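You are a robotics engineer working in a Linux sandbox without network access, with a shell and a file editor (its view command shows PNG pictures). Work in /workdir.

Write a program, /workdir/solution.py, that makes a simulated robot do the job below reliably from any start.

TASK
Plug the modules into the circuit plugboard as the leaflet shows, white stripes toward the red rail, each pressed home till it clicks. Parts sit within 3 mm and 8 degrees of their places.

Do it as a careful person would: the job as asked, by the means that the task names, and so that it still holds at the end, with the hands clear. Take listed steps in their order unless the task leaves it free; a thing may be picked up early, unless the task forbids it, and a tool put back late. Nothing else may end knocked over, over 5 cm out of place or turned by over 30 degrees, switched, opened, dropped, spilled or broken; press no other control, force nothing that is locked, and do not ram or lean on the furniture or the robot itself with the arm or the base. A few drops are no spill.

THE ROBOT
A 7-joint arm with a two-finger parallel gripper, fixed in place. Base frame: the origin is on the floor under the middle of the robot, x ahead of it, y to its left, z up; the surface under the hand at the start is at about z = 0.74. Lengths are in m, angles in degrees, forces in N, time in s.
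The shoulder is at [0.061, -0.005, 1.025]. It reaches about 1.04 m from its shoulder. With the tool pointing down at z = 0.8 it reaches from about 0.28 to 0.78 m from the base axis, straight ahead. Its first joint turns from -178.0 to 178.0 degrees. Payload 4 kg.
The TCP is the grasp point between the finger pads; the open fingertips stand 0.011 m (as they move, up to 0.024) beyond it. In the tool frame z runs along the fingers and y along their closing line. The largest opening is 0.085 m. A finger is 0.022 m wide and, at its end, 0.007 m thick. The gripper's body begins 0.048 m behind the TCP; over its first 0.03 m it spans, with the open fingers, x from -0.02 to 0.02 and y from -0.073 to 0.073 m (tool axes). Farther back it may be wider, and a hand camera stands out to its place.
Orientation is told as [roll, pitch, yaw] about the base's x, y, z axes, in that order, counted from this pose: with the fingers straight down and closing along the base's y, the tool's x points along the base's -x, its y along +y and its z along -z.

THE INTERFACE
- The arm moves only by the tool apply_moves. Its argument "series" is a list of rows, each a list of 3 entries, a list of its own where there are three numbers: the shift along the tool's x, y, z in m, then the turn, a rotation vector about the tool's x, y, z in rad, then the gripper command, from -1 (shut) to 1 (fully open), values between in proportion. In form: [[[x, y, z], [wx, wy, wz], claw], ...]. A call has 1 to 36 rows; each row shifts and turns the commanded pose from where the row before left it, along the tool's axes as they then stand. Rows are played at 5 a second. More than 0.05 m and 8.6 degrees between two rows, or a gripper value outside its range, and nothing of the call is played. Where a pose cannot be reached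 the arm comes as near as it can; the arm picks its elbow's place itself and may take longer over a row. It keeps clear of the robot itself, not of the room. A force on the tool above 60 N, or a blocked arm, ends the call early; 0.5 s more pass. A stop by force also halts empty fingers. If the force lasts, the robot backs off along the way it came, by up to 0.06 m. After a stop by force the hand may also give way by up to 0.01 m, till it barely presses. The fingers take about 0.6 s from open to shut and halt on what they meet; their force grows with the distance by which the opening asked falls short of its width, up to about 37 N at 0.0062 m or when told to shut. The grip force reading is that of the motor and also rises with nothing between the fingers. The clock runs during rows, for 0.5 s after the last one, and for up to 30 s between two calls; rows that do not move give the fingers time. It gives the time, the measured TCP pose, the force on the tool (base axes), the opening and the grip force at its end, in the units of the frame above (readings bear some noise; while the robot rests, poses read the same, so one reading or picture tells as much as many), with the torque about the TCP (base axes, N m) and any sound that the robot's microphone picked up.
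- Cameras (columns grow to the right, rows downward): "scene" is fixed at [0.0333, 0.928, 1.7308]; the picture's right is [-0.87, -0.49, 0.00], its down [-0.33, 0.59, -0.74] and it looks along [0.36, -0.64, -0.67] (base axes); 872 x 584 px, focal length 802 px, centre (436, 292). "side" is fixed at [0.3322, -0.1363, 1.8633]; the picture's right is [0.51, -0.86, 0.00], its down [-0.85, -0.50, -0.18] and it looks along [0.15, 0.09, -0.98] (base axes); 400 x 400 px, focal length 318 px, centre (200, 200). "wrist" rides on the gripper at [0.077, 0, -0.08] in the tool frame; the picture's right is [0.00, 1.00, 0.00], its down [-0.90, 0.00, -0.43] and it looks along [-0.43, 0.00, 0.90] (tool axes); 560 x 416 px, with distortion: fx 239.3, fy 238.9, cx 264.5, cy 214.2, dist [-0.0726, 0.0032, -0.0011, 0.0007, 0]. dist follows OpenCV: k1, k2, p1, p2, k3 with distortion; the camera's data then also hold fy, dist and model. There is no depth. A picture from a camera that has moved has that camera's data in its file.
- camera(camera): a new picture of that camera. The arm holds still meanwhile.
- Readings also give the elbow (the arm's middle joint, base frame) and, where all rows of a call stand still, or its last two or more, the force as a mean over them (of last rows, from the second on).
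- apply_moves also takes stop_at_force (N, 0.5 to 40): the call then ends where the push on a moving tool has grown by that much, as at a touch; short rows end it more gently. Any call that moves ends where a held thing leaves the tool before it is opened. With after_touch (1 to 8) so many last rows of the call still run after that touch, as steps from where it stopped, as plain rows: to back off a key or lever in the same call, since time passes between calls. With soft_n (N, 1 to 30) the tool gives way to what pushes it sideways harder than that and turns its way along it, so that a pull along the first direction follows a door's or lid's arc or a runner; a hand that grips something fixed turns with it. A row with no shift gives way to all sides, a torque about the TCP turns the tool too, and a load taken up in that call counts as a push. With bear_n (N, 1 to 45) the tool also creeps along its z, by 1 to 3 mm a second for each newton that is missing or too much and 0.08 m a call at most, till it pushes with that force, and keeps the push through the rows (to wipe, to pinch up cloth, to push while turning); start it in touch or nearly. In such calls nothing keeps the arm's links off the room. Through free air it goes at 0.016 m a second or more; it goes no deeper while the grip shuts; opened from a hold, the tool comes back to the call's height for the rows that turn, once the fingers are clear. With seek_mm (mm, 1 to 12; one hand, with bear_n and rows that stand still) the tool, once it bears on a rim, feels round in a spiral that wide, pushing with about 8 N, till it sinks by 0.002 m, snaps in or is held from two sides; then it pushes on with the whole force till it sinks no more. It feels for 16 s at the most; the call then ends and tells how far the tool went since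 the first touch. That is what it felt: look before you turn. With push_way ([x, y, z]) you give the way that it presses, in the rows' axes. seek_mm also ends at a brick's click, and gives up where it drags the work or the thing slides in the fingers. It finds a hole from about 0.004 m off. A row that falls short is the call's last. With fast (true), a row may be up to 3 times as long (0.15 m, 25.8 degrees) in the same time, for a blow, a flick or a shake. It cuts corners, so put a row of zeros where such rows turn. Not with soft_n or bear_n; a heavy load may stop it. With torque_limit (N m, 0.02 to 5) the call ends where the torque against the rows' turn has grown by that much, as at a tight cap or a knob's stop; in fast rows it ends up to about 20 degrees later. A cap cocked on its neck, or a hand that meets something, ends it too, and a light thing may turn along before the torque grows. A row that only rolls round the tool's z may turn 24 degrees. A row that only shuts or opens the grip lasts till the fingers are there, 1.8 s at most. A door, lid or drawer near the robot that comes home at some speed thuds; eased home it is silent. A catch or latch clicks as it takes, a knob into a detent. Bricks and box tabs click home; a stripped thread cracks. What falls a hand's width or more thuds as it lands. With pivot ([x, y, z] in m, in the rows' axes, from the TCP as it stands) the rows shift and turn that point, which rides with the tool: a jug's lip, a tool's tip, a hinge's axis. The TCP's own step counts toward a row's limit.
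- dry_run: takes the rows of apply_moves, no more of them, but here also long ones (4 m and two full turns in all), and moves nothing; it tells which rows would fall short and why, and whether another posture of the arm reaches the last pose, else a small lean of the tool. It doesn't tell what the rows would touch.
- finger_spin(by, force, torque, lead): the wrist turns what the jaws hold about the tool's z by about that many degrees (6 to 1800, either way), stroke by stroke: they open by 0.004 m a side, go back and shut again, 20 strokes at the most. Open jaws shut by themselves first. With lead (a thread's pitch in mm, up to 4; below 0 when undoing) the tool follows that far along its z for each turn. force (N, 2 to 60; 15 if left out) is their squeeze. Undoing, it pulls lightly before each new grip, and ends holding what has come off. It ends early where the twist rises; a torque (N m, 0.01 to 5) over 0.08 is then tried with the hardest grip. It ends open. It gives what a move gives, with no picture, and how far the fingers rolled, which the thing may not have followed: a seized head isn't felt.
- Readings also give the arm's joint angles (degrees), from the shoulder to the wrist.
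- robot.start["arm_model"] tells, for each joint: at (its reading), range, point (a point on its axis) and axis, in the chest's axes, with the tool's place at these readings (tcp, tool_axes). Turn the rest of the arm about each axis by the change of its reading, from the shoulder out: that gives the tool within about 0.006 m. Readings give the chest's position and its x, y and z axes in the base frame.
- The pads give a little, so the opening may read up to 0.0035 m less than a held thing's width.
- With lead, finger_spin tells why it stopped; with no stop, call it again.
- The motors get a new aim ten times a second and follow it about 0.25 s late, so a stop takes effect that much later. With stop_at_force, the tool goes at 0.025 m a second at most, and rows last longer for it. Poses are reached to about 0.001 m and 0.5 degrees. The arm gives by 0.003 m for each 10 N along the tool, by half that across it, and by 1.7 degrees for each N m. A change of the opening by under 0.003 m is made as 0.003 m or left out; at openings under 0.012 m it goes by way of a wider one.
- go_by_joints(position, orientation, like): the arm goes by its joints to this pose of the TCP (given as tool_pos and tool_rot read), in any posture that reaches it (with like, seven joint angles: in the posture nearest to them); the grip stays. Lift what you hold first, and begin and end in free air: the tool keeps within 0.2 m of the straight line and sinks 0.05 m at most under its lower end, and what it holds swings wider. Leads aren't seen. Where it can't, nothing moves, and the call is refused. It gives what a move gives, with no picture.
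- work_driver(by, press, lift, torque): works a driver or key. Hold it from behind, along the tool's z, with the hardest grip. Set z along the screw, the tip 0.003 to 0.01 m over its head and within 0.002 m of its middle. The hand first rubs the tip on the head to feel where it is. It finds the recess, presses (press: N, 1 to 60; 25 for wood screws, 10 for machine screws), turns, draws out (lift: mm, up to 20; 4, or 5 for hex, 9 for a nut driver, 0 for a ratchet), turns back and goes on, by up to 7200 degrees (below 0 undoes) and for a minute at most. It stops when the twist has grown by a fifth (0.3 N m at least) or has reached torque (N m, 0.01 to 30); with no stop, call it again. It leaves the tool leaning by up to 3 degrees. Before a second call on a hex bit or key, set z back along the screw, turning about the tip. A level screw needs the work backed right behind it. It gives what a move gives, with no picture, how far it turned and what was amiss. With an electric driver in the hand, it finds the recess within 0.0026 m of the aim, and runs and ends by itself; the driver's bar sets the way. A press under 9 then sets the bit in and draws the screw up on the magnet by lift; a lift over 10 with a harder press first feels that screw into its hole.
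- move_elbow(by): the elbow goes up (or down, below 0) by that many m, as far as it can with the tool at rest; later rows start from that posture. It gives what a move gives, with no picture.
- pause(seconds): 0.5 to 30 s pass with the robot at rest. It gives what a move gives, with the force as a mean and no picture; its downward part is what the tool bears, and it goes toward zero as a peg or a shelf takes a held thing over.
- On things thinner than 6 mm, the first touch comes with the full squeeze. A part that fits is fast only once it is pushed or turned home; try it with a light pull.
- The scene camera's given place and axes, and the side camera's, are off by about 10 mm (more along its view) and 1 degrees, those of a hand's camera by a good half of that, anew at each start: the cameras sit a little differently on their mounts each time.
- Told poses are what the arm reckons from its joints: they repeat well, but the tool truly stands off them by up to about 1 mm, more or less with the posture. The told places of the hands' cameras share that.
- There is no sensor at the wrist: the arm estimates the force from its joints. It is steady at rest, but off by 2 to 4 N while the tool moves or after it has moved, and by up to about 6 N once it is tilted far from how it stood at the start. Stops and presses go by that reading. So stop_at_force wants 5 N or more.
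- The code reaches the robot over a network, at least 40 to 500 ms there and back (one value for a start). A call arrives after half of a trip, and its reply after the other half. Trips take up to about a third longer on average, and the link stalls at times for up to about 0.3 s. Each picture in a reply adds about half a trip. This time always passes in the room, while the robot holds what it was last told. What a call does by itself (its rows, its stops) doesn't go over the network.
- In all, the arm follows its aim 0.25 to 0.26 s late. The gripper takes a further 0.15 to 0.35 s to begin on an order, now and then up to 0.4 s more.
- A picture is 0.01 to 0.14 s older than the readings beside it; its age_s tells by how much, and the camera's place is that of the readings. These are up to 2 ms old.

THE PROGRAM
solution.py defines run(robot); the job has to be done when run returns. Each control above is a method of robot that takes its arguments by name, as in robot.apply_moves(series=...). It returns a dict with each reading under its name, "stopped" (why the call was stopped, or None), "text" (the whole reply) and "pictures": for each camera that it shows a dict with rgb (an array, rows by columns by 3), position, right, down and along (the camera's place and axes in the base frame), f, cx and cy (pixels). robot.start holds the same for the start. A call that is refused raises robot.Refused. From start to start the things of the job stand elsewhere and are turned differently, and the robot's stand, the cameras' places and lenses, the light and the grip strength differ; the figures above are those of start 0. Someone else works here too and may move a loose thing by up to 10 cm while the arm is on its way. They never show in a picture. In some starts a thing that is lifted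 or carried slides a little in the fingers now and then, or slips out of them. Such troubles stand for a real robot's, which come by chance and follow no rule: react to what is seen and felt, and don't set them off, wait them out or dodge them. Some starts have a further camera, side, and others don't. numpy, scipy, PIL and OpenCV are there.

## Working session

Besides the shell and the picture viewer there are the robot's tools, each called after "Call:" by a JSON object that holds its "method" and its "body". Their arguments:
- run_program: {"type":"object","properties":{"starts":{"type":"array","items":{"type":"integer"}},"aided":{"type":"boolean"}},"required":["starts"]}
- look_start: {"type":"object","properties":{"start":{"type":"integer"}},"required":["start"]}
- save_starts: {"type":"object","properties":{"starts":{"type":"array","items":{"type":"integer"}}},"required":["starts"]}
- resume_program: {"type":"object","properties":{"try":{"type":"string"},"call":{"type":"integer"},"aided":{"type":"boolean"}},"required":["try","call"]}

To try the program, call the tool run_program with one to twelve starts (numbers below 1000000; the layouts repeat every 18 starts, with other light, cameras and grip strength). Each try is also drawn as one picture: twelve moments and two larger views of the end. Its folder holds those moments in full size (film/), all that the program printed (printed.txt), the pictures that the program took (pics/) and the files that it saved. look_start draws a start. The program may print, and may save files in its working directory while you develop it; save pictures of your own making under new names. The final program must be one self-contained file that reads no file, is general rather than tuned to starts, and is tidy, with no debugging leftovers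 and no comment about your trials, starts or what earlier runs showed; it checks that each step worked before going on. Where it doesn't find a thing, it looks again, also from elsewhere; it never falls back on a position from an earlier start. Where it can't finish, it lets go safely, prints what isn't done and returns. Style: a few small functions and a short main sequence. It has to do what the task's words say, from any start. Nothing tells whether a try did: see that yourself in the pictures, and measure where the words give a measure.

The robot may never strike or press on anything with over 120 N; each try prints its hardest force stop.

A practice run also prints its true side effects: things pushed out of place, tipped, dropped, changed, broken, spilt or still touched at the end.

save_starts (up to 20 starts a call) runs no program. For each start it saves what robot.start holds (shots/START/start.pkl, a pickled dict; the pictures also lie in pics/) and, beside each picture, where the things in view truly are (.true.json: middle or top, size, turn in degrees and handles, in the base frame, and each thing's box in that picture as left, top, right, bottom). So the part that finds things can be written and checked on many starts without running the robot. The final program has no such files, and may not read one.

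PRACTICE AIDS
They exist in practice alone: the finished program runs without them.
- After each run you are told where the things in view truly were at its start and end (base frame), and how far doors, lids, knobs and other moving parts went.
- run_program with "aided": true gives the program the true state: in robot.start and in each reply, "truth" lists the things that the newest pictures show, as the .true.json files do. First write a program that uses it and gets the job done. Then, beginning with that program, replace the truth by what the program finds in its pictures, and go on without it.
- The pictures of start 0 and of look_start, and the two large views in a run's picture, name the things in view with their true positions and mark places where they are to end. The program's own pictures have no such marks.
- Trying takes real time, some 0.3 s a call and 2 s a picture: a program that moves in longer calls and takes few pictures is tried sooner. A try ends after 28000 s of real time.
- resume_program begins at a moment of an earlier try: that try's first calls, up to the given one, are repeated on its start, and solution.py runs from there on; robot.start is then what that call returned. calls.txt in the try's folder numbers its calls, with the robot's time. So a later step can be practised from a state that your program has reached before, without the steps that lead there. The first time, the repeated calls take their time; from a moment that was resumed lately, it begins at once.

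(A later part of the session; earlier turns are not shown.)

Call:
{"method": "run_program", "body": {"starts": [1,2,5,7,11,12,14,17]}}

```text
start 1: the program ran to its end; ended at 34 s after 33 calls; force stops 0; side effects: none; picture: runs/007_start1/film.png
truly, at the start (base frame, m): circuit plugboard middle [0.615, -0.04, 0.755], turned -91.0 degrees; fuse module middle [0.785, 0.188, 0.758], turned -1.0 degrees; link module middle [0.776, -0.306, 0.76], turned 180.0 degrees; link module middle [0.665, -0.285, 0.765], turned -90.0 degrees; blue resistor module middle [0.497, 0.399, 0.765], turned -10.0 degrees; red lamp module middle [0.665, 0.225, 0.769], turned -90.0 degrees; diode module middle [0.525, 0.355, 0.766], turned -90.0 degrees; beige resistor module middle [0.376, -0.216, 0.751], turned -176.0 degrees; yellow lamp module middle [0.525, 0.225, 0.769], turned -90.0 degrees; link module middle [0.595, -0.285, 0.765], turned -90.0 degrees; beige resistor module middle [0.669, 0.413, 0.762], turned -90.0 degrees; green lamp module middle [0.577, -0.49, 0.752], turned -88.0 degrees; diode module middle [0.525, -0.415, 0.766], turned -90.0 degrees; blue resistor module middle [0.525, -0.35, 0.766], turned -90.0 degrees; orange lamp module middle [0.595, 0.29, 0.769], turned -90.0 degrees; left module tray middle [0.615, 0.29, 0.75], turned -90.0 degrees
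truly, at the end (base frame, m): circuit plugboard middle [0.615, -0.04, 0.755], turned -91.0 degrees; fuse module middle [0.785, 0.188, 0.758], turned -1.0 degrees; link module middle [0.776, -0.306, 0.76], turned 180.0 degrees; link module middle [0.665, -0.285, 0.765], turned -90.0 degrees; blue resistor module middle [0.497, 0.399, 0.765], turned -10.0 degrees; red lamp module middle [0.665, 0.225, 0.769], turned -90.0 degrees; diode module middle [0.525, 0.355, 0.766], turned -90.0 degrees; beige resistor module middle [0.376, -0.216, 0.751], turned -176.0 degrees; yellow lamp module middle [0.525, 0.225, 0.769], turned -90.0 degrees; link module middle [0.595, -0.285, 0.765], turned -90.0 degrees; beige resistor module middle [0.669, 0.413, 0.762], turned -90.0 degrees; green lamp module middle [0.577, -0.49, 0.752], turned -88.0 degrees; diode module middle [0.525, -0.415, 0.766], turned -90.0 degrees; blue resistor module middle [0.525, -0.35, 0.766], turned -90.0 degrees; orange lamp module middle [0.595, 0.29, 0.769], turned -90.0 degrees; left module tray middle [0.615, 0.29, 0.75], turned -90.0 degrees
s far as the arm can': 'row 5 (row 5: joint 6, 7 at its end (1 is at the shoulder); short by 0.034 m and 4.0 degrees)'}
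 err [-55.9  28.4  49.7] 37.21 z 0.9797  F [0.2, 0.7, 0.1] gap 0.0852 0.0 t 5.2 {'out of reach, approached as far as the arm can': 'row 2 (row 2: joint 6, 7 at its end (1 is at the shoulder); short by 0.02 m and 7.0 degrees)'}
 err [-27.4  98.3  19.8] 111.81 z 0.9798  F [0.7, 1.3, 0.9] gap 0.0852 0.0 t 6.2 {'out of reach, approached as far as the arm can': 'row 1 (row 1: joint 6, 7 at its end (1 is at the shoulder); short by 0.007 m and 7.0 degrees)'}
 err [-58.4  99.   58.8] 164.32 z 0.9788  F [0.9, 0.5, 0.5] gap 0.0852 0.0 t 7.0 {'out of reach, approached as far as the arm can': 'row 1 (row 1: joint 6, 7 at its end (1 is at the shoulder); short by 0.004 m and 8.0 degrees)'}
 err [150.3 533.5 147.1] 164.62 z 1.1271  F [-0.3, 1.2, -0.2] gap 0.0852 0.1 t 10.0 {}
 err [136.5 759.4 177.1] 164.4 z 1.1371  F [0.3, 0.5, 0.6] gap 0.0852 0.1 t 11.7 {'out of reach, approached as far as the arm can': 'row 2 (row 2: joint 4 at its end (1 is at the shoulder); short by 0.025 m and 0.0 degrees)'}
 err [ 92.5 415.9 113.8] 164.41 z 1.0738  F [0.3, 1.9, 0.6] gap 0.0852 0.1 t 14.1 {}
 err [43.7 35.5 43.3] 164.41 z 1.0033  F [-0.4, 1.1, 1.1] gap 0.0852 0.0 t 16.0 {}
 err [  -5.7 -345.   -27.4] 164.41 z 0.9326  F [1.4, 2.2, 1.3] gap 0.0852 0.0 t 18.1 {}
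 err [ -54.2 -725.6  -97.4] 164.41 z 0.8626  F [0.5, 2.4, 1.9] gap 0.0852 0.0 t 20.0 {}
 err [  53.9 -921.8 -119.2] 164.3 z 0.8408  F [-0.1, 1.5, 1.7] gap 0.0852 0.0 t 22.2 {'out of reach, approached as far as the arm can': 'row 3 (row 3: joint 7 at its end (1 is at the shoulder); short by 0.024 m and 0.0 degrees)'}
 err [-133.1 -943.3 -111.6] 161.36 z 0.8284  F [1.7, 1.8, 0.7] gap 0.0852 0.1 t 23.4 {'out of reach, approached as far as the arm can': 'row 2 (row 2: joint 6, 7 at its end (1 is at the shoulder); short by 0.023 m and 4.0 degrees)'}
 err [-208.3 -635.8  -79.2] 161.4 z 0.8608  F [1.3, 0.3, 0.3] gap 0.0852 0.1 t 25.3 {}
 err [-157.9 -254.9   -9.7] 161.4 z 0.9303  F [0.6, 1.2, 0.2] gap 0.0852 0.0 t 27.3 {}
 err [-107.3  126.2   60.1] 161.4 z 1.0001  F [-0.2, 0.2, 0.8] gap 0.0852 0.0 t 29.2 {}
 err [-57.6 506.8 129.5] 161.43 z 1.0695  F [0.6, 1.6, 0.7] gap 0.0852 0.0 t 31.3 {}
 err [-25.9 804.7 173.9] 161.14 z 1.1139  F [-0.1, 1.8, 1.6] gap 0.0852 0.0 t 33.8 {'out of reach, approached as far as the arm can': 'row 4 (row 4: joint 4 at its end (1 is at the shoulder); short by 0.014 m and 0.0 degrees)'}

start 2: the program ran to its end; ended at 42 s after 33 calls; force stops 0; side effects: none; picture: runs/007_start2/film.png
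truly, at the start (base frame, m): circuit plugboard middle [0.683, 0.024, 0.755], turned -95.0 degrees; fuse module middle [0.647, 0.287, 0.766], turned -91.0 degrees; link module middle [0.645, -0.3, 0.765], turned -90.0 degrees; link module middle [0.827, -0.264, 0.752], turned -4.0 degrees; blue resistor module middle [0.579, 0.354, 0.766], turned -91.0 degrees; red lamp module middle [0.635, 0.237, 0.76], turned -92.0 degrees; diode module middle [0.568, 0.47, 0.756], turned 100.0 degrees; beige resistor module middle [0.442, -0.42, 0.751], turned 169.0 degrees; yellow lamp module middle [0.577, 0.289, 0.769], turned -91.0 degrees; link module middle [0.655, -0.15, 0.759], turned 150.0 degrees; beige resistor module middle [0.65, 0.417, 0.766], turned 89.0 degrees; green lamp module middle [0.606, -0.415, 0.767], turned 58.0 degrees; diode module middle [0.575, -0.365, 0.766], turned -90.0 degrees; blue resistor module middle [0.489, -0.359, 0.751], turned 101.0 degrees; orange lamp module middle [0.678, 0.468, 0.76], turned 89.0 degrees; right module tray middle [0.665, -0.3, 0.75], turned -90.0 degrees
truly, at the end (base frame, m): circuit plugboard middle [0.683, 0.024, 0.755], turned -95.0 degrees; fuse module middle [0.647, 0.287, 0.766], turned -91.0 degrees; link module middle [0.645, -0.3, 0.765], turned -90.0 degrees; link module middle [0.827, -0.264, 0.752], turned -4.0 degrees; blue resistor module middle [0.579, 0.354, 0.766], turned -91.0 degrees; red lamp module middle [0.635, 0.237, 0.76], turned -92.0 degrees; diode module middle [0.568, 0.47, 0.756], turned 100.0 degrees; beige resistor module middle [0.442, -0.42, 0.751], turned 169.0 degrees; yellow lamp module middle [0.577, 0.289, 0.769], turned -91.0 degrees; link module middle [0.655,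 -0.15, 0.759], turned 150.0 degrees; beige resistor module middle [0.65, 0.417, 0.766], turned 89.0 degrees; green lamp module middle [0.606, -0.415, 0.767], turned 58.0 degrees; diode module middle [0.575, -0.365, 0.766], turned -90.0 degrees; blue resistor module middle [0.489, -0.359, 0.751], turned 101.0 degrees; orange lamp module middle [0.678, 0.468, 0.76], turned 89.0 degrees; right module tray middle [0.665, -0.3, 0.75], turned -90.0 degrees
 err [-0.3  0.3 -1.1] 0.28 z 1.0189  F [1.7, 0.0, -0.2] gap 0.0852 0.0 t 2.0 {}
 err [-0.4  0.2 -0.1] 0.22 z 0.9399  F [-0.5, 1.0, 1.8] gap 0.0852 0.0 t 5.0 {}
 err [-0.1  0.4 -0.3] 0.16 z 0.9297  F [1.4, 0.0, 0.5] gap 0.0852 0.0 t 7.4 {}
 err [ 0.4  0.2 -0.1] 0.24 z 0.9599  F [2.3, 2.1, 0.1] gap 0.0852 0.1 t 10.5 {}
 err [-0.3  0.8 -0.4] 0.18 z 0.9196  F [0.3, -1.3, 0.3] gap 0.0852 0.1 t 13.6 {}
 err [-0.1  0.3  0.3] 0.14 z 0.9803  F [1.0, 0.3, 0.0] gap 0.0852 0.0 t 16.8 {}
 err [-1.   0.2 -1.4] 0.2 z 0.9586  F [1.6, -0.8, -0.3] gap 0.0852 0.0 t 18.7 {}
 err [-0.3  0.4  0. ] 0.14 z 0.96  F [-0.1, 0.2, -1.3] gap 0.0852 0.1 t 20.8 {}
 err [-0.4  0.2  0. ] 0.1 z 0.96  F [1.2, 0.9, 2.4] gap 0.0852 0.1 t 22.9 {}
 err [-0.1  0.5  0.2] 0.14 z 0.9602  F [-1.3, 0.3, 0.0] gap 0.0852 0.1 t 24.9 {}
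 err [-0.9  0.   0.3] 0.17 z 0.9603  F [-0.6, -1.3, 0.4] gap 0.0852 0.1 t 27.2 {}
 err [-0.4  0.8  0.7] 0.14 z 0.9607  F [-0.5, -0.6, 0.8] gap 0.0852 0.1 t 29.3 {}
 err [-0.1 -0.1  0.4] 0.48 z 0.9404  F [0.4, -1.1, -0.6] gap 0.0852 0.0 t 31.2 {}
 err [-0.6 -0.2  0.2] 0.3 z 0.9402  F [0.4, -0.9, -1.0] gap 0.0852 0.1 t 33.3 {}
 err [-0.6  0.1 -0.1] 0.3 z 0.9399  F [-0.2, -0.2, 0.4] gap 0.0852 0.1 t 35.5 {}
 err [-0.1 -0.3 -0.4] 0.27 z 0.9396  F [0.5, -0.1, 2.1] gap 0.0852 0.0 t 37.6 {}
 err [-0.6 -0.4 -0.8] 0.21 z 0.9392  F [-1.0, -0.2, -1.3] gap 0.0852 0.1 t 39.7 {}
 err [-0.4 -0.3 -1.3] 0.3 z 0.9387  F [-0.5, -1.3, -0.8] gap 0.0852 0.0 t 41.8 {}

start 5: the program ran to its end; ended at 47 s after 33 calls; force stops 0; side effects: none; picture: runs/007_start5/film.png
truly, at the start (base frame, m): circuit plugboard middle [0.615, 0.02, 0.755], turned -90.0 degrees; fuse module middle [0.595, 0.275, 0.766], turned -90.0 degrees; link module middle [0.595, -0.3, 0.765], turned -90.0 degrees; link module middle [0.665, -0.235, 0.765], turned -90.0 degrees; blue resistor module middle [0.525, 0.34, 0.766], turned -90.0 degrees; red lamp module middle [0.665, 0.275, 0.769], turned -90.0 degrees; diode module middle [0.525, 0.405, 0.766], turned -90.0 degrees; beige resistor module middle [0.492, -0.191, 0.757], turned -76.0 degrees; yellow lamp module middle [0.525, 0.275, 0.769], turned -90.0 degrees; link module middle [0.581, -0.162, 0.752], turned 98.0 degrees; beige resistor module middle [0.781, 0.3, 0.758], turned 177.0 degrees; green lamp module middle [0.664, -0.453, 0.751], turned 16.0 degrees; diode module middle [0.525, -0.365, 0.766], turned -90.0 degrees; blue resistor module middle [0.525, -0.3, 0.766], turned -90.0 degrees; orange lamp module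 middle [0.546, 0.196, 0.757], turned -28.0 degrees; right module tray middle [0.615, -0.3, 0.75], turned -90.0 degrees
truly, at the end (base frame, m): circuit plugboard middle [0.615, 0.02, 0.755], turned -90.0 degrees; fuse module middle [0.595, 0.275, 0.766], turned -90.0 degrees; link module middle [0.595, -0.3, 0.765], turned -90.0 degrees; link module middle [0.665, -0.235, 0.765], turned -90.0 degrees; blue resistor module middle [0.525, 0.34, 0.766], turned -90.0 degrees; red lamp module middle [0.665, 0.275, 0.769], turned -90.0 degrees; diode module middle [0.525, 0.405, 0.766], turned -90.0 degrees; beige resistor module middle [0.492, -0.191, 0.757], turned -76.0 degrees; yellow lamp module middle [0.525, 0.275, 0.769], turned -90.0 degrees; link module middle [0.581, -0.162, 0.752], turned 98.0 degrees; beige resistor module middle [0.781, 0.3, 0.758], turned 177.0 degrees; green lamp module middle [0.664, -0.453, 0.751], turned 16.0 degrees; diode module middle [0.525, -0.365, 0.766], turned -90.0 degrees; blue resistor module middle [0.525, -0.3, 0.766], turned -90.0 degrees; orange lamp module middle [0.546, 0.196, 0.757], turned -28.0 degrees; right module tray middle [0.615, -0.3, 0.75], turned -90.0 degrees
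 err [ 0.  -0.2 -0.3] 0.22 z 1.0197  F [-0.6, 0.5, 1.0] gap 0.0852 0.1 t 2.1 {}
 err [-0.3  0.3  0.1] 0.3 z 0.9401  F [0.4, -0.7, -1.4] gap 0.0852 0.1 t 4.7 {}
 err [ 0.3 -0.4 -0.3] 0.12 z 0.9297  F [-0.4, -0.6, 0.7] gap 0.0852 0.0 t 7.3 {}
 err [-0.5 -0.2  0. ] 0.1 z 0.96  F [-0.4, 2.1, 0.1] gap 0.0852 0.0 t 10.9 {}
 err [ 0.3 -0.9  0. ] 0.32 z 0.92  F [0.0, 1.1, 1.4] gap 0.0852 0.1 t 14.3 {}
 err [-0.5 -0.2  0.8] 0.32 z 0.9808  F [2.1, 0.0, -0.5] gap 0.0852 0.1 t 17.8 {}
 err [-0.8 -0.9 -0.5] 0.24 z 0.9595  F [0.4, 0.5, 1.6] gap 0.0852 0.1 t 19.8 {}
 err [-1.2  0.1  0. ] 0.22 z 0.96  F [-0.8, -0.9, 0.7] gap 0.0852 0.0 t 22.3 {}
 err [-1.  -0.1  0.3] 0.22 z 0.9603  F [-1.2, -0.2, 0.8] gap 0.0852 0.1 t 24.7 {}
 err [-0.7 -0.1 -0.2] 0.22 z 0.9598  F [-0.6, 0.3, 0.8] gap 0.0852 0.0 t 27.3 {}
 err [-0.5 -0.1 -0.5] 0.22 z 0.9595  F [-0.5, 1.0, -1.0] gap 0.0852 0.0 t 29.7 {}
 err [-0.6 -0.4  0.5] 0.17 z 0.9605  F [0.9, 0.4, -0.2] gap 0.0852 0.1 t 32.0 {}
 err [-1.3  0.   0.1] 0.33 z 0.9401  F [-2.1, -0.3, 1.2] gap 0.0852 0.1 t 34.3 {}
 err [-0.2 -0.5  0.3] 0.22 z 0.9403  F [-0.5, -0.5, -0.5] gap 0.0852 0.1 t 36.7 {}
 err [-0.6 -0.6  0.7] 0.15 z 0.9407  F [-1.3, 0.0, -0.4] gap 0.0852 0.0 t 39.2 {}
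 err [-0.5 -0.4  0.1] 0.15 z 0.9401  F [-0.8, -0.1, 0.2] gap 0.0852 0.0 t 41.6 {}
 err [-0.6 -0.3 -0.3] 0.11 z 0.9397  F [-0.2, 0.8, 1.4] gap 0.0852 0.0 t 44.2 {}
 err [-0.2 -0.7 -0.4] 0.11 z 0.9396  F [-0.1, 1.2, 1.3] gap 0.0852 0.0 t 46.7 {}

start 7: the program ran to its end; ended at 31 s after 33 calls; force stops 0; side effects: none; picture: runs/007_start7/film.png
truly, at the start (base frame, m): circuit plugboard middle [0.601, 0.068, 0.755], turned -91.0 degrees; fuse module middle [0.595, 0.325, 0.766], turned -90.0 degrees; link module middle [0.765, -0.185, 0.762], turned -180.0 degrees; link module middle [0.665, -0.185, 0.765], turned -90.0 degrees; blue resistor module middle [0.525, 0.39, 0.766], turned -90.0 degrees; red lamp module middle [0.785, 0.304, 0.757], turned -15.0 degrees; diode module middle [0.471, 0.499, 0.764], turned 160.0 degrees; beige resistor module middle [0.525, -0.185, 0.766], turned 90.0 degrees; yellow lamp module middle [0.525, 0.325, 0.769], turned -90.0 degrees; link module middle [0.552, -0.135, 0.76], turned 90.0 degrees; beige resistor module middle [0.624, 0.502, 0.757], turned 88.0 degrees; green lamp module middle [0.587, -0.417, 0.76], turned -38.0 degrees; diode module middle [0.525, -0.315, 0.766], turned -90.0 degrees; blue resistor module middle [0.525, -0.25, 0.766], turned -90.0 degrees; orange lamp module middle [0.595, 0.39, 0.769], turned -90.0 degrees; left module tray middle [0.615, 0.39, 0.75], turned -90.0 degrees
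truly, at the end (base frame, m): circuit plugboard middle [0.601, 0.068, 0.755], turned -91.0 degrees; fuse module middle [0.595, 0.325, 0.766], turned -90.0 degrees; link module middle [0.765, -0.185, 0.762], turned -180.0 degrees; link module middle [0.665, -0.185, 0.765], turned -90.0 degrees; blue resistor module middle [0.525, 0.39, 0.766], turned -90.0 degrees; red lamp module middle [0.785, 0.304, 0.757], turned -15.0 degrees; diode module middle [0.471, 0.499, 0.764], turned 160.0 degrees; beige resistor module middle [0.525, -0.185, 0.766], turned 90.0 degrees; yellow lamp module middle [0.525, 0.325, 0.769], turned -90.0 degrees; link module middle [0.552, -0.135, 0.76], turned 90.0 degrees; beige resistor module middle [0.624, 0.502, 0.757], turned 88.0 degrees; green lamp module middle [0.587, -0.417, 0.76], turned -38.0 degrees; diode module middle [0.525, -0.315, 0.766], turned -90.0 degrees; blue resistor module middle [0.525, -0.25, 0.766], turned -90.0 degrees; orange lamp module middle [0.595, 0.39, 0.769], turned -90.0 degrees; left module tray middle [0.615, 0.39, 0.75], turned -90.0 degrees
: 'row 4 (row 4: joint 6, 7 at its end (1 is at the shoulder); short by 0.02 m and 3.0 degrees)'}
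 err [-57.6  16.4  50.7] 37.56 z 0.9807  F [-0.8, -1.2, -1.1] gap 0.0851 0.0 t 4.7 {'out of reach, approached as far as the arm can': 'row 2 (row 2: joint 6, 7 at its end (1 is at the shoulder); short by 0.02 m and 7.0 degrees)'}
 err [-28.4  87.   21.1] 111.91 z 0.9811  F [-0.8, -1.0, -1.2] gap 0.0851 0.0 t 5.5 {'out of reach, approached as far as the arm can': 'row 1 (row 1: joint 6, 7 at its end (1 is at the shoulder); short by 0.007 m and 7.0 degrees)'}
 err [-59.9  86.3  59.9] 163.71 z 0.9799  F [-1.0, -0.8, -0.8] gap 0.0851 0.0 t 6.3 {'out of reach, approached as far as the arm can': 'row 1 (row 1: joint 6, 7 at its end (1 is at the shoulder); short by 0.004 m and 8.0 degrees)'}
 err [150.7 519.2 148.6] 163.73 z 1.1286  F [-0.3, -0.6, -1.9] gap 0.0851 0.0 t 9.1 {}
 err [138.2 753.2 181. ] 164.14 z 1.141  F [0.5, 0.9, -0.3] gap 0.0851 0.1 t 10.6 {'out of reach, approached as far as the arm can': 'row 2 (row 2: joint 4 at its end (1 is at the shoulder); short by 0.018 m and 0.0 degrees)'}
 err [ 92.5 410.3 116.6] 164.14 z 1.0766  F [0.2, 0.2, -0.8] gap 0.0851 0.1 t 13.0 {}
 err [42.8 30.7 46. ] 164.14 z 1.006  F [1.1, 0.9, -1.2] gap 0.0851 0.1 t 14.8 {}
 err [  -7.  -350.2  -24.6] 164.14 z 0.9354  F [0.8, 0.7, -0.5] gap 0.0851 0.1 t 16.7 {}
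 err [ -57.1 -729.8  -96.1] 164.14 z 0.8639  F [0.9, 1.0, -0.5] gap 0.0851 0.0 t 18.7 {}
 err [  48.6 -926.4 -119.3] 163.43 z 0.8407  F [0.5, 0.5, -1.3] gap 0.0851 0.0 t 20.6 {'out of reach, approached as far as the arm can': 'row 3 (row 3: joint 7 at its end (1 is at the shoulder); short by 0.024 m and 1.0 degrees)'}
 err [-138.6 -947.3 -111.6] 160.28 z 0.8284  F [1.8, 0.3, -1.2] gap 0.0851 0.1 t 21.6 {'out of reach, approached as far as the arm can': 'row 2 (row 2: joint 6, 7 at its end (1 is at the shoulder); short by 0.023 m and 4.0 degrees)'}
 err [-210.3 -639.3  -77.6] 160.4 z 0.8624  F [0.2, -0.9, -0.7] gap 0.0851 0.1 t 23.5 {}
 err [-157.7 -260.    -6.6] 160.4 z 0.9334  F [-0.5, 0.4, -0.7] gap 0.0851 0.1 t 25.3 {}
 err [-104.8  119.2   63.9] 160.3 z 1.0039  F [0.1, -0.5, -1.5] gap 0.0851 0.0 t 27.2 {}
 err [-51.5 498.9 135.3] 160.4 z 1.0753  F [-1.1, -0.5, -1.7] gap 0.0851 0.1 t 29.1 {}
 err [-19.3 790.6 178.9] 160.37 z 1.1189  F [-0.6, -0.5, 0.5] gap 0.0851 0.1 t 31.1 {'out of reach, approached as far as the arm can': 'row 4 (row 4: joint 4 at its end (1 is at the shoulder); short by 0.019 m and 0.0 degrees)'}

start 11: the program ran to its end; ended at 42 s after 33 calls; force stops 0; side effects: none; picture: runs/007_start11/film.png
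truly, at the start (base frame, m): circuit plugboard middle [0.609, 0.105, 0.755], turned -179.0 degrees; fuse module middle [0.595, 0.325, 0.766], turned -90.0 degrees; link module middle [0.595, -0.25, 0.765], turned -90.0 degrees; link module middle [0.665, -0.185, 0.765], turned -90.0 degrees; blue resistor module middle [0.491, 0.499, 0.764], turned 106.0 degrees; red lamp module middle [0.755, 0.36, 0.768], turned 67.0 degrees; diode module middle [0.525, 0.455, 0.766], turned -90.0 degrees; beige resistor module middle [0.494, -0.126, 0.762], turned -91.0 degrees; yellow lamp module middle [0.525, 0.325, 0.769], turned -90.0 degrees; link module middle [0.612, -0.367, 0.76], turned -90.0 degrees; beige resistor module middle [0.645, 0.527, 0.76], turned 90.0 degrees; green lamp module middle [0.581, -0.095, 0.751], turned -63.0 degrees; diode module middle [0.525, -0.315, 0.766], turned -90.0 degrees; blue resistor module middle [0.525, -0.25, 0.766], turned -90.0 degrees; orange lamp module middle [0.595, 0.39, 0.769], turned -90.0 degrees; sandwich press switch middle [0.52, -0.659, 0.928], turned to -7.0 degrees (shut -7.0, open 7.0)
truly, at the end (base frame, m): circuit plugboard middle [0.609, 0.105, 0.755], turned -179.0 degrees; fuse module middle [0.595, 0.325, 0.766], turned -90.0 degrees; link module middle [0.595, -0.25, 0.765], turned -90.0 degrees; link module middle [0.665, -0.185, 0.765], turned -90.0 degrees; blue resistor module middle [0.491, 0.499, 0.764], turned 106.0 degrees; red lamp module middle [0.755, 0.36, 0.768], turned 67.0 degrees; diode module middle [0.525, 0.455, 0.766], turned -90.0 degrees; beige resistor module middle [0.494, -0.126, 0.762], turned -91.0 degrees; yellow lamp module middle [0.525, 0.325, 0.769], turned -90.0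 degrees; link module middle [0.612, -0.367, 0.76], turned -90.0 degrees; beige resistor module middle [0.645, 0.527, 0.76], turned 90.0 degrees; green lamp module middle [0.581, -0.095, 0.751], turned -63.0 degrees; diode module middle [0.525, -0.315, 0.766], turned -90.0 degrees; blue resistor module middle [0.525, -0.25, 0.766], turned -90.0 degrees; orange lamp module middle [0.595, 0.39, 0.769], turned -90.0 degrees; right module tray middle [0.615, -0.25, 0.75], turned -90.0 degrees
truly, parts that move: sandwich press switch turns from -7 (shut) to 7 (open) degrees: -7 at the start, -7 to -7 on the way, -7 at the end
 err [ 0.3 -0.4  0.1] 0.32 z 1.0201  F [0.6, 1.3, -0.7] gap 0.0852 0.0 t 2.0 {}
 err [ 0.4 -0.7  0.5] 0.14 z 0.9405  F [1.9, -0.4, -1.0] gap 0.0852 0.1 t 5.3 {}
 err [ 0.  -0.3  0.4] 0.25 z 0.9304  F [-0.3, -0.7, -0.2] gap 0.0852 0.1 t 7.4 {}
 err [ 0.   0.2 -0.4] 0.33 z 0.9596  F [0.9, 0.9, -0.9] gap 0.0852 0.0 t 11.0 {}
 err [ 0.1  0.4 -0.3] 0.1 z 0.9197  F [1.2, -0.8, 0.3] gap 0.0852 0.1 t 14.0 {}
 err [-1.1  0.1  0.5] 0.22 z 0.9805  F [1.2, -0.4, -0.3] gap 0.0852 0.1 t 17.0 {}
 err [-1.   0.4 -0.5] 0.1 z 0.9595  F [1.7, 0.4, -0.3] gap 0.0852 0.1 t 18.8 {}
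 err [-0.3  0.6 -0.5] 0.1 z 0.9595  F [0.7, -0.9, -0.3] gap 0.0852 0.1 t 20.8 {}
 err [-0.5 -0.8 -0.2] 0.1 z 0.9598  F [0.1, -0.8, -0.9] gap 0.0852 0.0 t 23.5 {}
 err [-0.5  0.3 -0.2] 0.0 z 0.9598  F [0.8, -0.9, -1.2] gap 0.0852 0.1 t 25.4 {}
 err [-0.4  0.4 -0.6] 0.1 z 0.9594  F [-0.1, -0.1, -0.5] gap 0.0852 0.0 t 27.3 {}
 err [-0.7 -0.9 -0.1] 0.1 z 0.9599  F [2.0, -0.1, 0.2] gap 0.0852 0.1 t 28.9 {}
 err [-0.1  0.1  0.5] 0.2 z 0.9405  F [1.7, -0.1, 0.5] gap 0.0852 0.0 t 31.4 {}
 err [-0.4 -0.2 -0.3] 0.2 z 0.9397  F [1.1, 0.3, 0.3] gap 0.0852 0.0 t 33.4 {}
 err [-0.5  0.1  0.1] 0.28 z 0.9401  F [2.0, -0.4, 0.2] gap 0.0852 0.0 t 35.3 {}
 err [-0.2  0.2 -0.9] 0.26 z 0.9391  F [1.3, 0.2, -1.3] gap 0.0852 0.1 t 37.4 {}
 err [-0.3  0.1 -0.9] 0.28 z 0.9391  F [0.5, -0.5, -1.1] gap 0.0852 0.0 t 39.4 {}
 err [-0.9  0.2 -0.9] 0.0 z 0.9391  F [1.5, 0.2, -0.7] gap 0.0852 0.0 t 41.5 {}

start 12: the program ran to its end; ended at 47 s after 33 calls; force stops 0; side effects: none; picture: runs/007_start12/film.png
truly, at the start (base frame, m): circuit plugboard middle [0.596, 0.186, 0.755], turned -176.0 degrees; fuse module middle [0.595, 0.425, 0.766], turned -90.0 degrees; link module middle [0.743, -0.04, 0.757], turned 84.0 degrees; link module middle [0.56, -0.032, 0.756], turned 93.0 degrees; blue resistor module middle [0.433, 0.597, 0.751], turned 158.0 degrees; red lamp module middle [0.665, 0.425, 0.769], turned -90.0 degrees; diode module middle [0.525, 0.555, 0.766], turned -90.0 degrees; beige resistor module middle [0.51, -0.268, 0.756], turned 120.0 degrees; yellow lamp module middle [0.504, 0.597, 0.767], turned -92.0 degrees; link module middle [0.595, -0.085, 0.765], turned -90.0 degrees; beige resistor module middle [0.61, 0.692, 0.758], turned 14.0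 degrees; green lamp module middle [0.626, -0.33, 0.751], turned 90.0 degrees; diode module middle [0.525, -0.215, 0.766], turned -90.0 degrees; blue resistor module middle [0.525, -0.15, 0.766], turned -90.0 degrees; orange lamp module middle [0.582, 0.378, 0.767], turned 80.0 degrees; left module tray middle [0.615, 0.49, 0.75], turned -90.0 degrees
truly, at the end (base frame, m): circuit plugboard middle [0.596, 0.186, 0.755], turned -176.0 degrees; fuse module middle [0.595, 0.425, 0.766], turned -90.0 degrees; link module middle [0.743, -0.04, 0.757], turned 84.0 degrees; link module middle [0.56, -0.032, 0.756], turned 93.0 degrees; blue resistor module middle [0.433, 0.597, 0.751], turned 158.0 degrees; red lamp module middle [0.665, 0.425, 0.769], turned -90.0 degrees; diode module middle [0.525, 0.555, 0.766], turned -90.0 degrees; beige resistor module middle [0.51, -0.268, 0.756], turned 120.0 degrees; yellow lamp module middle [0.504, 0.597, 0.767], turned -92.0 degrees; link module middle [0.595, -0.085, 0.765], turned -90.0 degrees; beige resistor module middle [0.61, 0.692, 0.758], turned 14.0 degrees; green lamp module middle [0.626, -0.33, 0.751], turned 90.0 degrees; diode module middle [0.525, -0.215, 0.766], turned -90.0 degrees; blue resistor module middle [0.525, -0.15, 0.766], turned -90.0 degrees; orange lamp module middle [0.582, 0.378, 0.767], turned 80.0 degrees
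 as far as the arm can': 'row 2 (row 2: joint 6, 7 at its end (1 is at the shoulder); short by 0.02 m and 7.0 degrees)'}
 err [-25.1 113.   18.4] 111.31 z 0.9784  F [-0.4, -0.9, 0.8] gap 0.0851 0.1 t 9.3 {'out of reach, approached as far as the arm can': 'row 1 (row 1: joint 6, 7 at its end (1 is at the shoulder); short by 0.007 m and 7.0 degrees)'}
 err [-56.5 112.6  58.2] 164.84 z 0.9782  F [-0.5, -1.0, 0.6] gap 0.0851 0.0 t 10.5 {'out of reach, approached as far as the arm can': 'row 1 (row 1: joint 6, 7 at its end (1 is at the shoulder); short by 0.004 m and 8.0 degrees)'}
 err [150.8 548.5 144.7] 164.85 z 1.1247  F [-1.3, -0.2, 1.3] gap 0.0851 0.1 t 14.5 {}
 err [135.5 763.4 173. ] 165.08 z 1.133  F [-0.6, 0.5, 0.2] gap 0.0851 0.0 t 16.1 {'out of reach, approached as far as the arm can': 'row 2 (row 2: joint 4 at its end (1 is at the shoulder); short by 0.037 m and 0.0 degrees)'}
 err [ 92.3 419.9 110.6] 165.12 z 1.0706  F [-1.1, 0.5, 1.2] gap 0.0851 0.1 t 19.4 {}
 err [44.8 38.1 40.7] 165.12 z 1.0007  F [-1.7, -0.5, 1.0] gap 0.0851 0.0 t 22.1 {}
 err [  -2.6 -342.9  -29.2] 165.02 z 0.9308  F [0.2, 1.2, 0.6] gap 0.0851 0.1 t 24.8 {}
 err [ -50.8 -724.6  -98.6] 165.0 z 0.8614  F [-0.4, 1.6, 0.5] gap 0.0851 0.0 t 27.5 {}
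 err [  56.  -871.9  -96.9] 162.88 z 0.8631 stopped in row 3: the arm was blocked (h F [-0.2, 0.0, 0.5] gap 0.0851 0.2 t 29.9 {'out of reach, approached as far as the arm can': 'row 3 (row 3: joint 7 at its end (1 is at the shoulder); short by 0.027 m and 0.0 degrees)', 'stops so far': 1}
 err [ -91.2 -900.4  -75.9] 164.86 z 0.8641 stopped in row 3: the arm was blocked (h F [-0.8, 0.5, 0.2] gap 0.0851 0.0 t 33.0 {'out of reach, approached as far as the arm can': 'row 2 (row 2: joint 6, 7 at its end (1 is at the shoulder); short by 0.026 m and 1.0 degrees)', 'stops so far': 2}
 err [-154.3 -752.1  -79.8] 168.0 z 0.8602  F [0.9, 45.5, 18.9] gap 0.0833 0.0 t 34.9 {'out of reach, approached as far as the arm can': 'row 1 (row 1: joint 6, 7 at its end (1 is at the shoulder); short by 0.006 m and 0.0 degrees)', 'stops so far': 2}
 err [-133.6 -397.4   -8.2] 164.36 z 0.9318  F [-1.7, 0.0, 0.9] gap 0.0851 0.0 t 38.3 {'stops so far': 2}
 err [-104.1  -18.    75.3] 164.38 z 1.0153  F [-2.3, -0.7, 0.0] gap 0.0851 0.1 t 41.0 {'stops so far': 2}
 err [-73.8 361.6 158.6] 164.38 z 1.0986  F [-0.8, 0.0, 1.4] gap 0.0851 0.0 t 43.7 {'stops so far': 2}
 err [-47.3 703.1 233.4] 164.38 z 1.1734  F [-1.6, 0.6, -0.2] gap 0.0851 0.0 t 46.5 {'stops so far': 2}

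start 14: the program ran to its end; ended at 33 s after 33 calls; force stops 0; side effects: none; picture: runs/007_start14/film.png
truly, at the start (base frame, m): circuit plugboard middle [0.606, -0.006, 0.755], turned -10.0 degrees; fuse module middle [0.595, 0.275, 0.766], turned -90.0 degrees; link module middle [0.577, -0.19, 0.764], turned 18.0 degrees; link module middle [0.665, -0.235, 0.765], turned -90.0 degrees; blue resistor module middle [0.525, 0.34, 0.766], turned -90.0 degrees; red lamp module middle [0.571, 0.226, 0.768], turned 170.0 degrees; diode module middle [0.408, 0.44, 0.751], turned 81.0 degrees; beige resistor module middle [0.396, -0.368, 0.751], turned -114.0 degrees; yellow lamp module middle [0.525, 0.275, 0.769], turned -90.0 degrees; link module middle [0.595, -0.235, 0.765], turned -90.0 degrees; beige resistor module middle [0.684, 0.525, 0.758], turned -43.0 degrees; green lamp module middle [0.675, -0.45, 0.752], turned -123.0 degrees; diode module middle [0.525, -0.365, 0.766], turned -90.0 degrees; blue resistor module middle [0.525, -0.3, 0.766], turned -90.0 degrees; orange lamp module middle [0.595, 0.34, 0.769], turned -90.0 degrees; left module tray middle [0.615, 0.34, 0.75], turned -90.0 degrees
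truly, at the end (base frame, m): circuit plugboard middle [0.606, -0.006, 0.755], turned -10.0 degrees; fuse module middle [0.595, 0.275, 0.766], turned -90.0 degrees; link module middle [0.577, -0.19, 0.764], turned 18.0 degrees; link module middle [0.665, -0.235, 0.765], turned -90.0 degrees; blue resistor module middle [0.525, 0.34, 0.766], turned -90.0 degrees; red lamp module middle [0.571, 0.226, 0.768], turned 170.0 degrees; diode module middle [0.408, 0.44, 0.751], turned 81.0 degrees; beige resistor module middle [0.396, -0.368, 0.751], turned -114.0 degrees; yellow lamp module middle [0.525, 0.275, 0.769], turned -90.0 degrees; link module middle [0.595, -0.235, 0.765], turned -90.0 degrees; beige resistor module middle [0.684, 0.525, 0.758], turned -43.0 degrees; green lamp module middle [0.675, -0.45, 0.752], turned -123.0 degrees; diode module middle [0.525, -0.365, 0.766], turned -90.0 degrees; blue resistor module middle [0.525, -0.3, 0.766], turned -90.0 degrees; orange lamp module middle [0.595, 0.34, 0.769], turned -90.0 degrees; left module tray middle [0.615, 0.34, 0.75], turned -90.0 degrees
n': 'row 5 (row 5: joint 6, 7 at its end (1 is at the shoulder); short by 0.01 m and 1.0 degrees)'}
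 err [-54.5  42.2  47.6] 37.0 z 0.9776  F [0.4, -1.4, -1.1] gap 0.0853 0.1 t 5.0 {'out of reach, approached as far as the arm can': 'row 2 (row 2: joint 6, 7 at its end (1 is at the shoulder); short by 0.02 m and 7.0 degrees)'}
 err [-26.5 112.7  17.4] 111.02 z 0.9774  F [1.7, -1.1, -0.4] gap 0.0853 0.0 t 5.9 {'out of reach, approached as far as the arm can': 'row 1 (row 1: joint 6, 7 at its end (1 is at the shoulder); short by 0.007 m and 7.0 degrees)'}
 err [-57.  113.1  57.1] 164.69 z 0.9771  F [1.2, -1.0, -0.6] gap 0.0853 0.1 t 6.7 {'out of reach, approached as far as the arm can': 'row 1 (row 1: joint 6, 7 at its end (1 is at the shoulder); short by 0.004 m and 8.0 degrees)'}
 err [151.9 547.6 144.4] 164.45 z 1.1244  F [1.3, 1.0, -0.1] gap 0.0853 0.0 t 9.7 {}
 err [134.7 764.  171.9] 164.88 z 1.1319  F [0.4, 0.2, -2.1] gap 0.0853 0.1 t 10.9 {'out of reach, approached as far as the arm can': 'row 2 (row 2: joint 4 at its end (1 is at the shoulder); short by 0.037 m and 0.0 degrees)'}
 err [ 92.2 420.  109. ] 164.88 z 1.069  F [1.8, 0.4, 0.0] gap 0.0853 0.1 t 13.4 {}
 err [44.7 38.1 40.5] 164.88 z 1.0005  F [-0.1, -0.6, -0.4] gap 0.0853 0.1 t 15.3 {}
 err [  -3.  -343.3  -29.6] 164.88 z 0.9304  F [-0.4, 1.6, -0.8] gap 0.0853 0.0 t 17.3 {}
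 err [ -50.1 -724.5  -98.7] 164.88 z 0.8613  F [0.8, 2.8, 1.2] gap 0.0853 0.0 t 19.4 {}
 err [  56.3 -918.2 -119.2] 164.67 z 0.8408  F [1.6, 0.2, -0.4] gap 0.0853 0.0 t 21.2 {'out of reach, approached as far as the arm can': 'row 3 (row 3: joint 7 at its end (1 is at the shoulder); short by 0.027 m and 0.0 degrees)'}
 err [-141.1 -938.7 -114.3] 162.06 z 0.8257  F [0.8, 1.0, -0.6] gap 0.0853 0.1 t 22.4 {'out of reach, approached as far as the arm can': 'row 2 (row 2: joint 6, 7 at its end (1 is at the shoulder); short by 0.011 m and 2.0 degrees)'}
 err [-218.3 -631.2  -81.4] 161.98 z 0.8586  F [2.5, -0.3, -0.5] gap 0.0853 0.1 t 24.4 {}
 err [-169.7 -248.9  -12.5] 162.05 z 0.9275  F [-0.2, 0.0, -0.1] gap 0.0853 0.1 t 26.5 {}
 err [-120.2  132.5   55.5] 162.05 z 0.9955  F [-0.3, 0.0, -1.0] gap 0.0853 0.1 t 28.6 {}
 err [-71.9 513.1 124.1] 162.08 z 1.0641  F [1.3, 0.3, -2.0] gap 0.0853 0.1 t 30.7 {}
 err [-39.9 812.4 168.6] 162.15 z 1.1086  F [-1.2, -1.4, 0.0] gap 0.0853 0.1 t 32.7 {'out of reach, approached as far as the arm can': 'row 4 (row 4: joint 4 at its end (1 is at the shoulder); short by 0.013 m and 0.0 degrees)'}

start 17: the program ran to its end; ended at 34 s after 33 calls; force stops 0; side effects: none; picture: runs/007_start17/film.png
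truly, at the start (base frame, m): circuit plugboard middle [0.691, 0.067, 0.755], turned -90.0 degrees; fuse module middle [0.682, 0.507, 0.76], turned 90.0 degrees; link module middle [0.805, -0.13, 0.762], turned -177.0 degrees; link module middle [0.715, -0.185, 0.765], turned -90.0 degrees; blue resistor module middle [0.575, 0.39, 0.766], turned -90.0 degrees; red lamp module middle [0.802, 0.28, 0.76], turned 180.0 degrees; diode module middle [0.474, 0.491, 0.751], turned 103.0 degrees; beige resistor module middle [0.524, -0.13, 0.762], turned 168.0 degrees; yellow lamp module middle [0.575, 0.325, 0.769], turned -90.0 degrees; link module middle [0.645, -0.185, 0.765], turned -90.0 degrees; beige resistor module middle [0.645, 0.564, 0.751], turned 59.0 degrees; green lamp module middle [0.636, -0.375, 0.762], turned -89.0 degrees; diode module middle [0.474, -0.327, 0.751], turned -174.0 degrees; blue resistor module middle [0.575, -0.25, 0.766], turned -90.0 degrees; orange lamp module middle [0.62, 0.275, 0.767], turned 110.0 degrees
truly, at the end (base frame, m): circuit plugboard middle [0.691, 0.067, 0.755], turned -90.0 degrees; fuse module middle [0.682, 0.507, 0.76], turned 90.0 degrees; link module middle [0.805, -0.13, 0.762], turned -177.0 degrees; link module middle [0.715, -0.185, 0.765], turned -90.0 degrees; blue resistor module middle [0.575, 0.39, 0.766], turned -90.0 degrees; red lamp module middle [0.802, 0.28, 0.76], turned 180.0 degrees; diode module middle [0.474, 0.491, 0.751], turned 103.0 degrees; beige resistor module middle [0.524, -0.13, 0.762], turned 168.0 degrees; yellow lamp module middle [0.575, 0.325, 0.769], turned -90.0 degrees; link module middle [0.645, -0.185, 0.765], turned -90.0 degrees; beige resistor module middle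 [0.645, 0.564, 0.751], turned 59.0 degrees; green lamp module middle [0.636, -0.375, 0.762], turned -89.0 degrees; diode module middle [0.474, -0.327, 0.751], turned -174.0 degrees; blue resistor module middle [0.575, -0.25, 0.766], turned -90.0 degrees; orange lamp module middle [0.62, 0.275, 0.767], turned 110.0 degrees; left module tray middle [0.665, 0.39, 0.75], turned -90.0 degrees
 (row 3: joint 6, 7 at its end (1 is at the shoulder); short by 0.034 m and 7.0 degrees)'}
 err [-68.2 -48.9  59.4] 39.11 z 0.9894  F [-2.6, 0.3, -2.0] gap 0.0852 0.0 t 4.6 {'out of reach, approached as far as the arm can': 'row 2 (row 2: joint 6, 7 at its end (1 is at the shoulder); short by 0.02 m and 7.0 degrees)'}
 err [-39.4  20.6  29.2] 115.19 z 0.9892  F [-2.8, 1.3, -1.5] gap 0.0852 0.0 t 5.6 {'out of reach, approached as far as the arm can': 'row 1 (row 1: joint 6, 7 at its end (1 is at the shoulder); short by 0.007 m and 7.0 degrees)'}
 err [-70.6  21.5  68.4] 161.05 z 0.9884  F [-1.6, 1.8, -2.5] gap 0.0852 0.0 t 6.5 {'out of reach, approached as far as the arm can': 'row 1 (row 1: joint 6, 7 at its end (1 is at the shoulder); short by 0.004 m and 8.0 degrees)'}
 err [145.7 444.  164.9] 161.18 z 1.1449  F [-1.1, 2.0, -0.7] gap 0.0852 0.0 t 9.5 {}
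 err [146.4 717.9 211.9] 161.47 z 1.1719  F [-0.2, 2.1, -1.4] gap 0.0852 0.0 t 11.1 {'out of reach, approached as far as the arm can': 'row 3 (row 3: joint 4 at its end (1 is at the shoulder); short by 0.008 m and 0.0 degrees)'}
 err [ 93.6 380.2 142.6] 161.38 z 1.1026  F [-1.3, 1.1, -3.3] gap 0.0852 0.0 t 13.6 {}
 err [35.9  5.7 64.8] 161.38 z 1.0248  F [0.0, 1.2, -2.6] gap 0.0852 0.1 t 15.7 {}
 err [ -22.5 -369.9  -12.9] 161.38 z 0.9471  F [-0.6, 0.5, -1.2] gap 0.0852 0.0 t 17.7 {}
 err [ -80.2 -744.9  -89.9] 161.38 z 0.8701  F [-2.8, 0.9, -1.8] gap 0.0852 0.1 t 19.8 {}
 err [  23.5 -943.3 -114.5] 161.21 z 0.8455  F [-1.4, 1.1, -0.6] gap 0.0852 0.1 t 21.8 {'out of reach, approached as far as the arm can': 'row 3 (row 3: joint 7 at its end (1 is at the shoulder); short by 0.023 m and 0.0 degrees)'}
 err [-162.  -962.1 -107.4] 157.94 z 0.8326  F [0.4, 1.9, -0.7] gap 0.0852 0.1 t 23.0 {'out of reach, approached as far as the arm can': 'row 2 (row 2: joint 6, 7 at its end (1 is at the shoulder); short by 0.023 m and 4.0 degrees)'}
 err [-228.8 -654.9  -69.6] 157.94 z 0.8704  F [-1.3, 1.1, -1.9] gap 0.0852 0.1 t 25.0 {}
 err [-168.7 -279.4    7.4] 157.92 z 0.9474  F [-2.0, 2.1, -2.5] gap 0.0852 0.0 t 27.2 {}
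 err [-109.1   96.3   83.9] 157.94 z 1.0239  F [-3.0, -0.1, -3.9] gap 0.0852 0.0 t 29.2 {}
 err [-49.7 470.5 160.7] 157.94 z 1.1007  F [-1.5, 0.6, -0.8] gap 0.0852 0.1 t 31.2 {}
 err [-12.1 765.1 209.9] 157.97 z 1.1499  F [-0.8, 1.1, -2.6] gap 0.0852 0.1 t 33.5 {'out of reach, approached as far as the arm can': 'row 4 (row 4: joint 4 at its end (1 is at the shoulder); short by 0.013 m and 0.0 degrees)'}
```

```bash
cd /workdir; ls runs; cut -c1-120 runs/*_start12/printed.txt
```

```text
003_start0
004_start4
005_start0
006_start0
007_start1
007_start11
007_start12
007_start14
007_start17
007_start2
007_start5
007_start7
 err [0.5 0.  0.5] 0.22 z 1.0205  F [-2.2, 0.8, 0.1] gap 0.0851 0.0 t 2.2 {}
 err [-58.1 143.9  37.3] 17.18 z 0.9773  F [-2.7, -1.6, 2.4] gap 0.0851 0.0 t 4.9 {'out of reach, approached as far as t
 err [-54.8  43.4  48.4] 37.04 z 0.9784  F [-0.7, -1.9, 1.6] gap 0.0851 0.0 t 7.6 {'out of reach, approached as far as t
 err [-25.1 113.   18.4] 111.31 z 0.9784  F [-0.4, -0.9, 0.8] gap 0.0851 0.1 t 9.3 {'out of reach, approached as far as 
 err [-56.5 112.6  58.2] 164.84 z 0.9782  F [-0.5, -1.0, 0.6] gap 0.0851 0.0 t 10.5 {'out of reach, approached as far as
 err [150.8 548.5 144.7] 164.85 z 1.1247  F [-1.3, -0.2, 1.3] gap 0.0851 0.1 t 14.5 {}
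 err [135.5 763.4 173. ] 165.08 z 1.133  F [-0.6, 0.5, 0.2] gap 0.0851 0.0 t 16.1 {'out of reach, approached as far as t
 err [ 92.3 419.9 110.6] 165.12 z 1.0706  F [-1.1, 0.5, 1.2] gap 0.0851 0.1 t 19.4 {}
 err [44.8 38.1 40.7] 165.12 z 1.0007  F [-1.7, -0.5, 1.0] gap 0.0851 0.0 t 22.1 {}
 err [  -2.6 -342.9  -29.2] 165.02 z 0.9308  F [0.2, 1.2, 0.6] gap 0.0851 0.1 t 24.8 {}
 err [ -50.8 -724.6  -98.6] 165.0 z 0.8614  F [-0.4, 1.6, 0.5] gap 0.0851 0.0 t 27.5 {}
 err [  56.  -871.9  -96.9] 162.88 z 0.8631 stopped in row 3: the arm was blocked (h F [-0.2, 0.0, 0.5] gap 0.0851 0.2 t
 err [ -91.2 -900.4  -75.9] 164.86 z 0.8641 stopped in row 3: the arm was blocked (h F [-0.8, 0.5, 0.2] gap 0.0851 0.0 t
 err [-154.3 -752.1  -79.8] 168.0 z 0.8602  F [0.9, 45.5, 18.9] gap 0.0833 0.0 t 34.9 {'out of reach, approached as far 
 err [-133.6 -397.4   -8.2] 164.36 z 0.9318  F [-1.7, 0.0, 0.9] gap 0.0851 0.0 t 38.3 {'stops so far': 2}
 err [-104.1  -18.    75.3] 164.38 z 1.0153  F [-2.3, -0.7, 0.0] gap 0.0851 0.1 t 41.0 {'stops so far': 2}
 err [-73.8 361.6 158.6] 164.38 z 1.0986  F [-0.8, 0.0, 1.4] gap 0.0851 0.0 t 43.7 {'stops so far': 2}
 err [-47.3 703.1 233.4] 164.38 z 1.1734  F [-1.6, 0.6, -0.2] gap 0.0851 0.0 t 46.5 {'stops so far': 2}
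```

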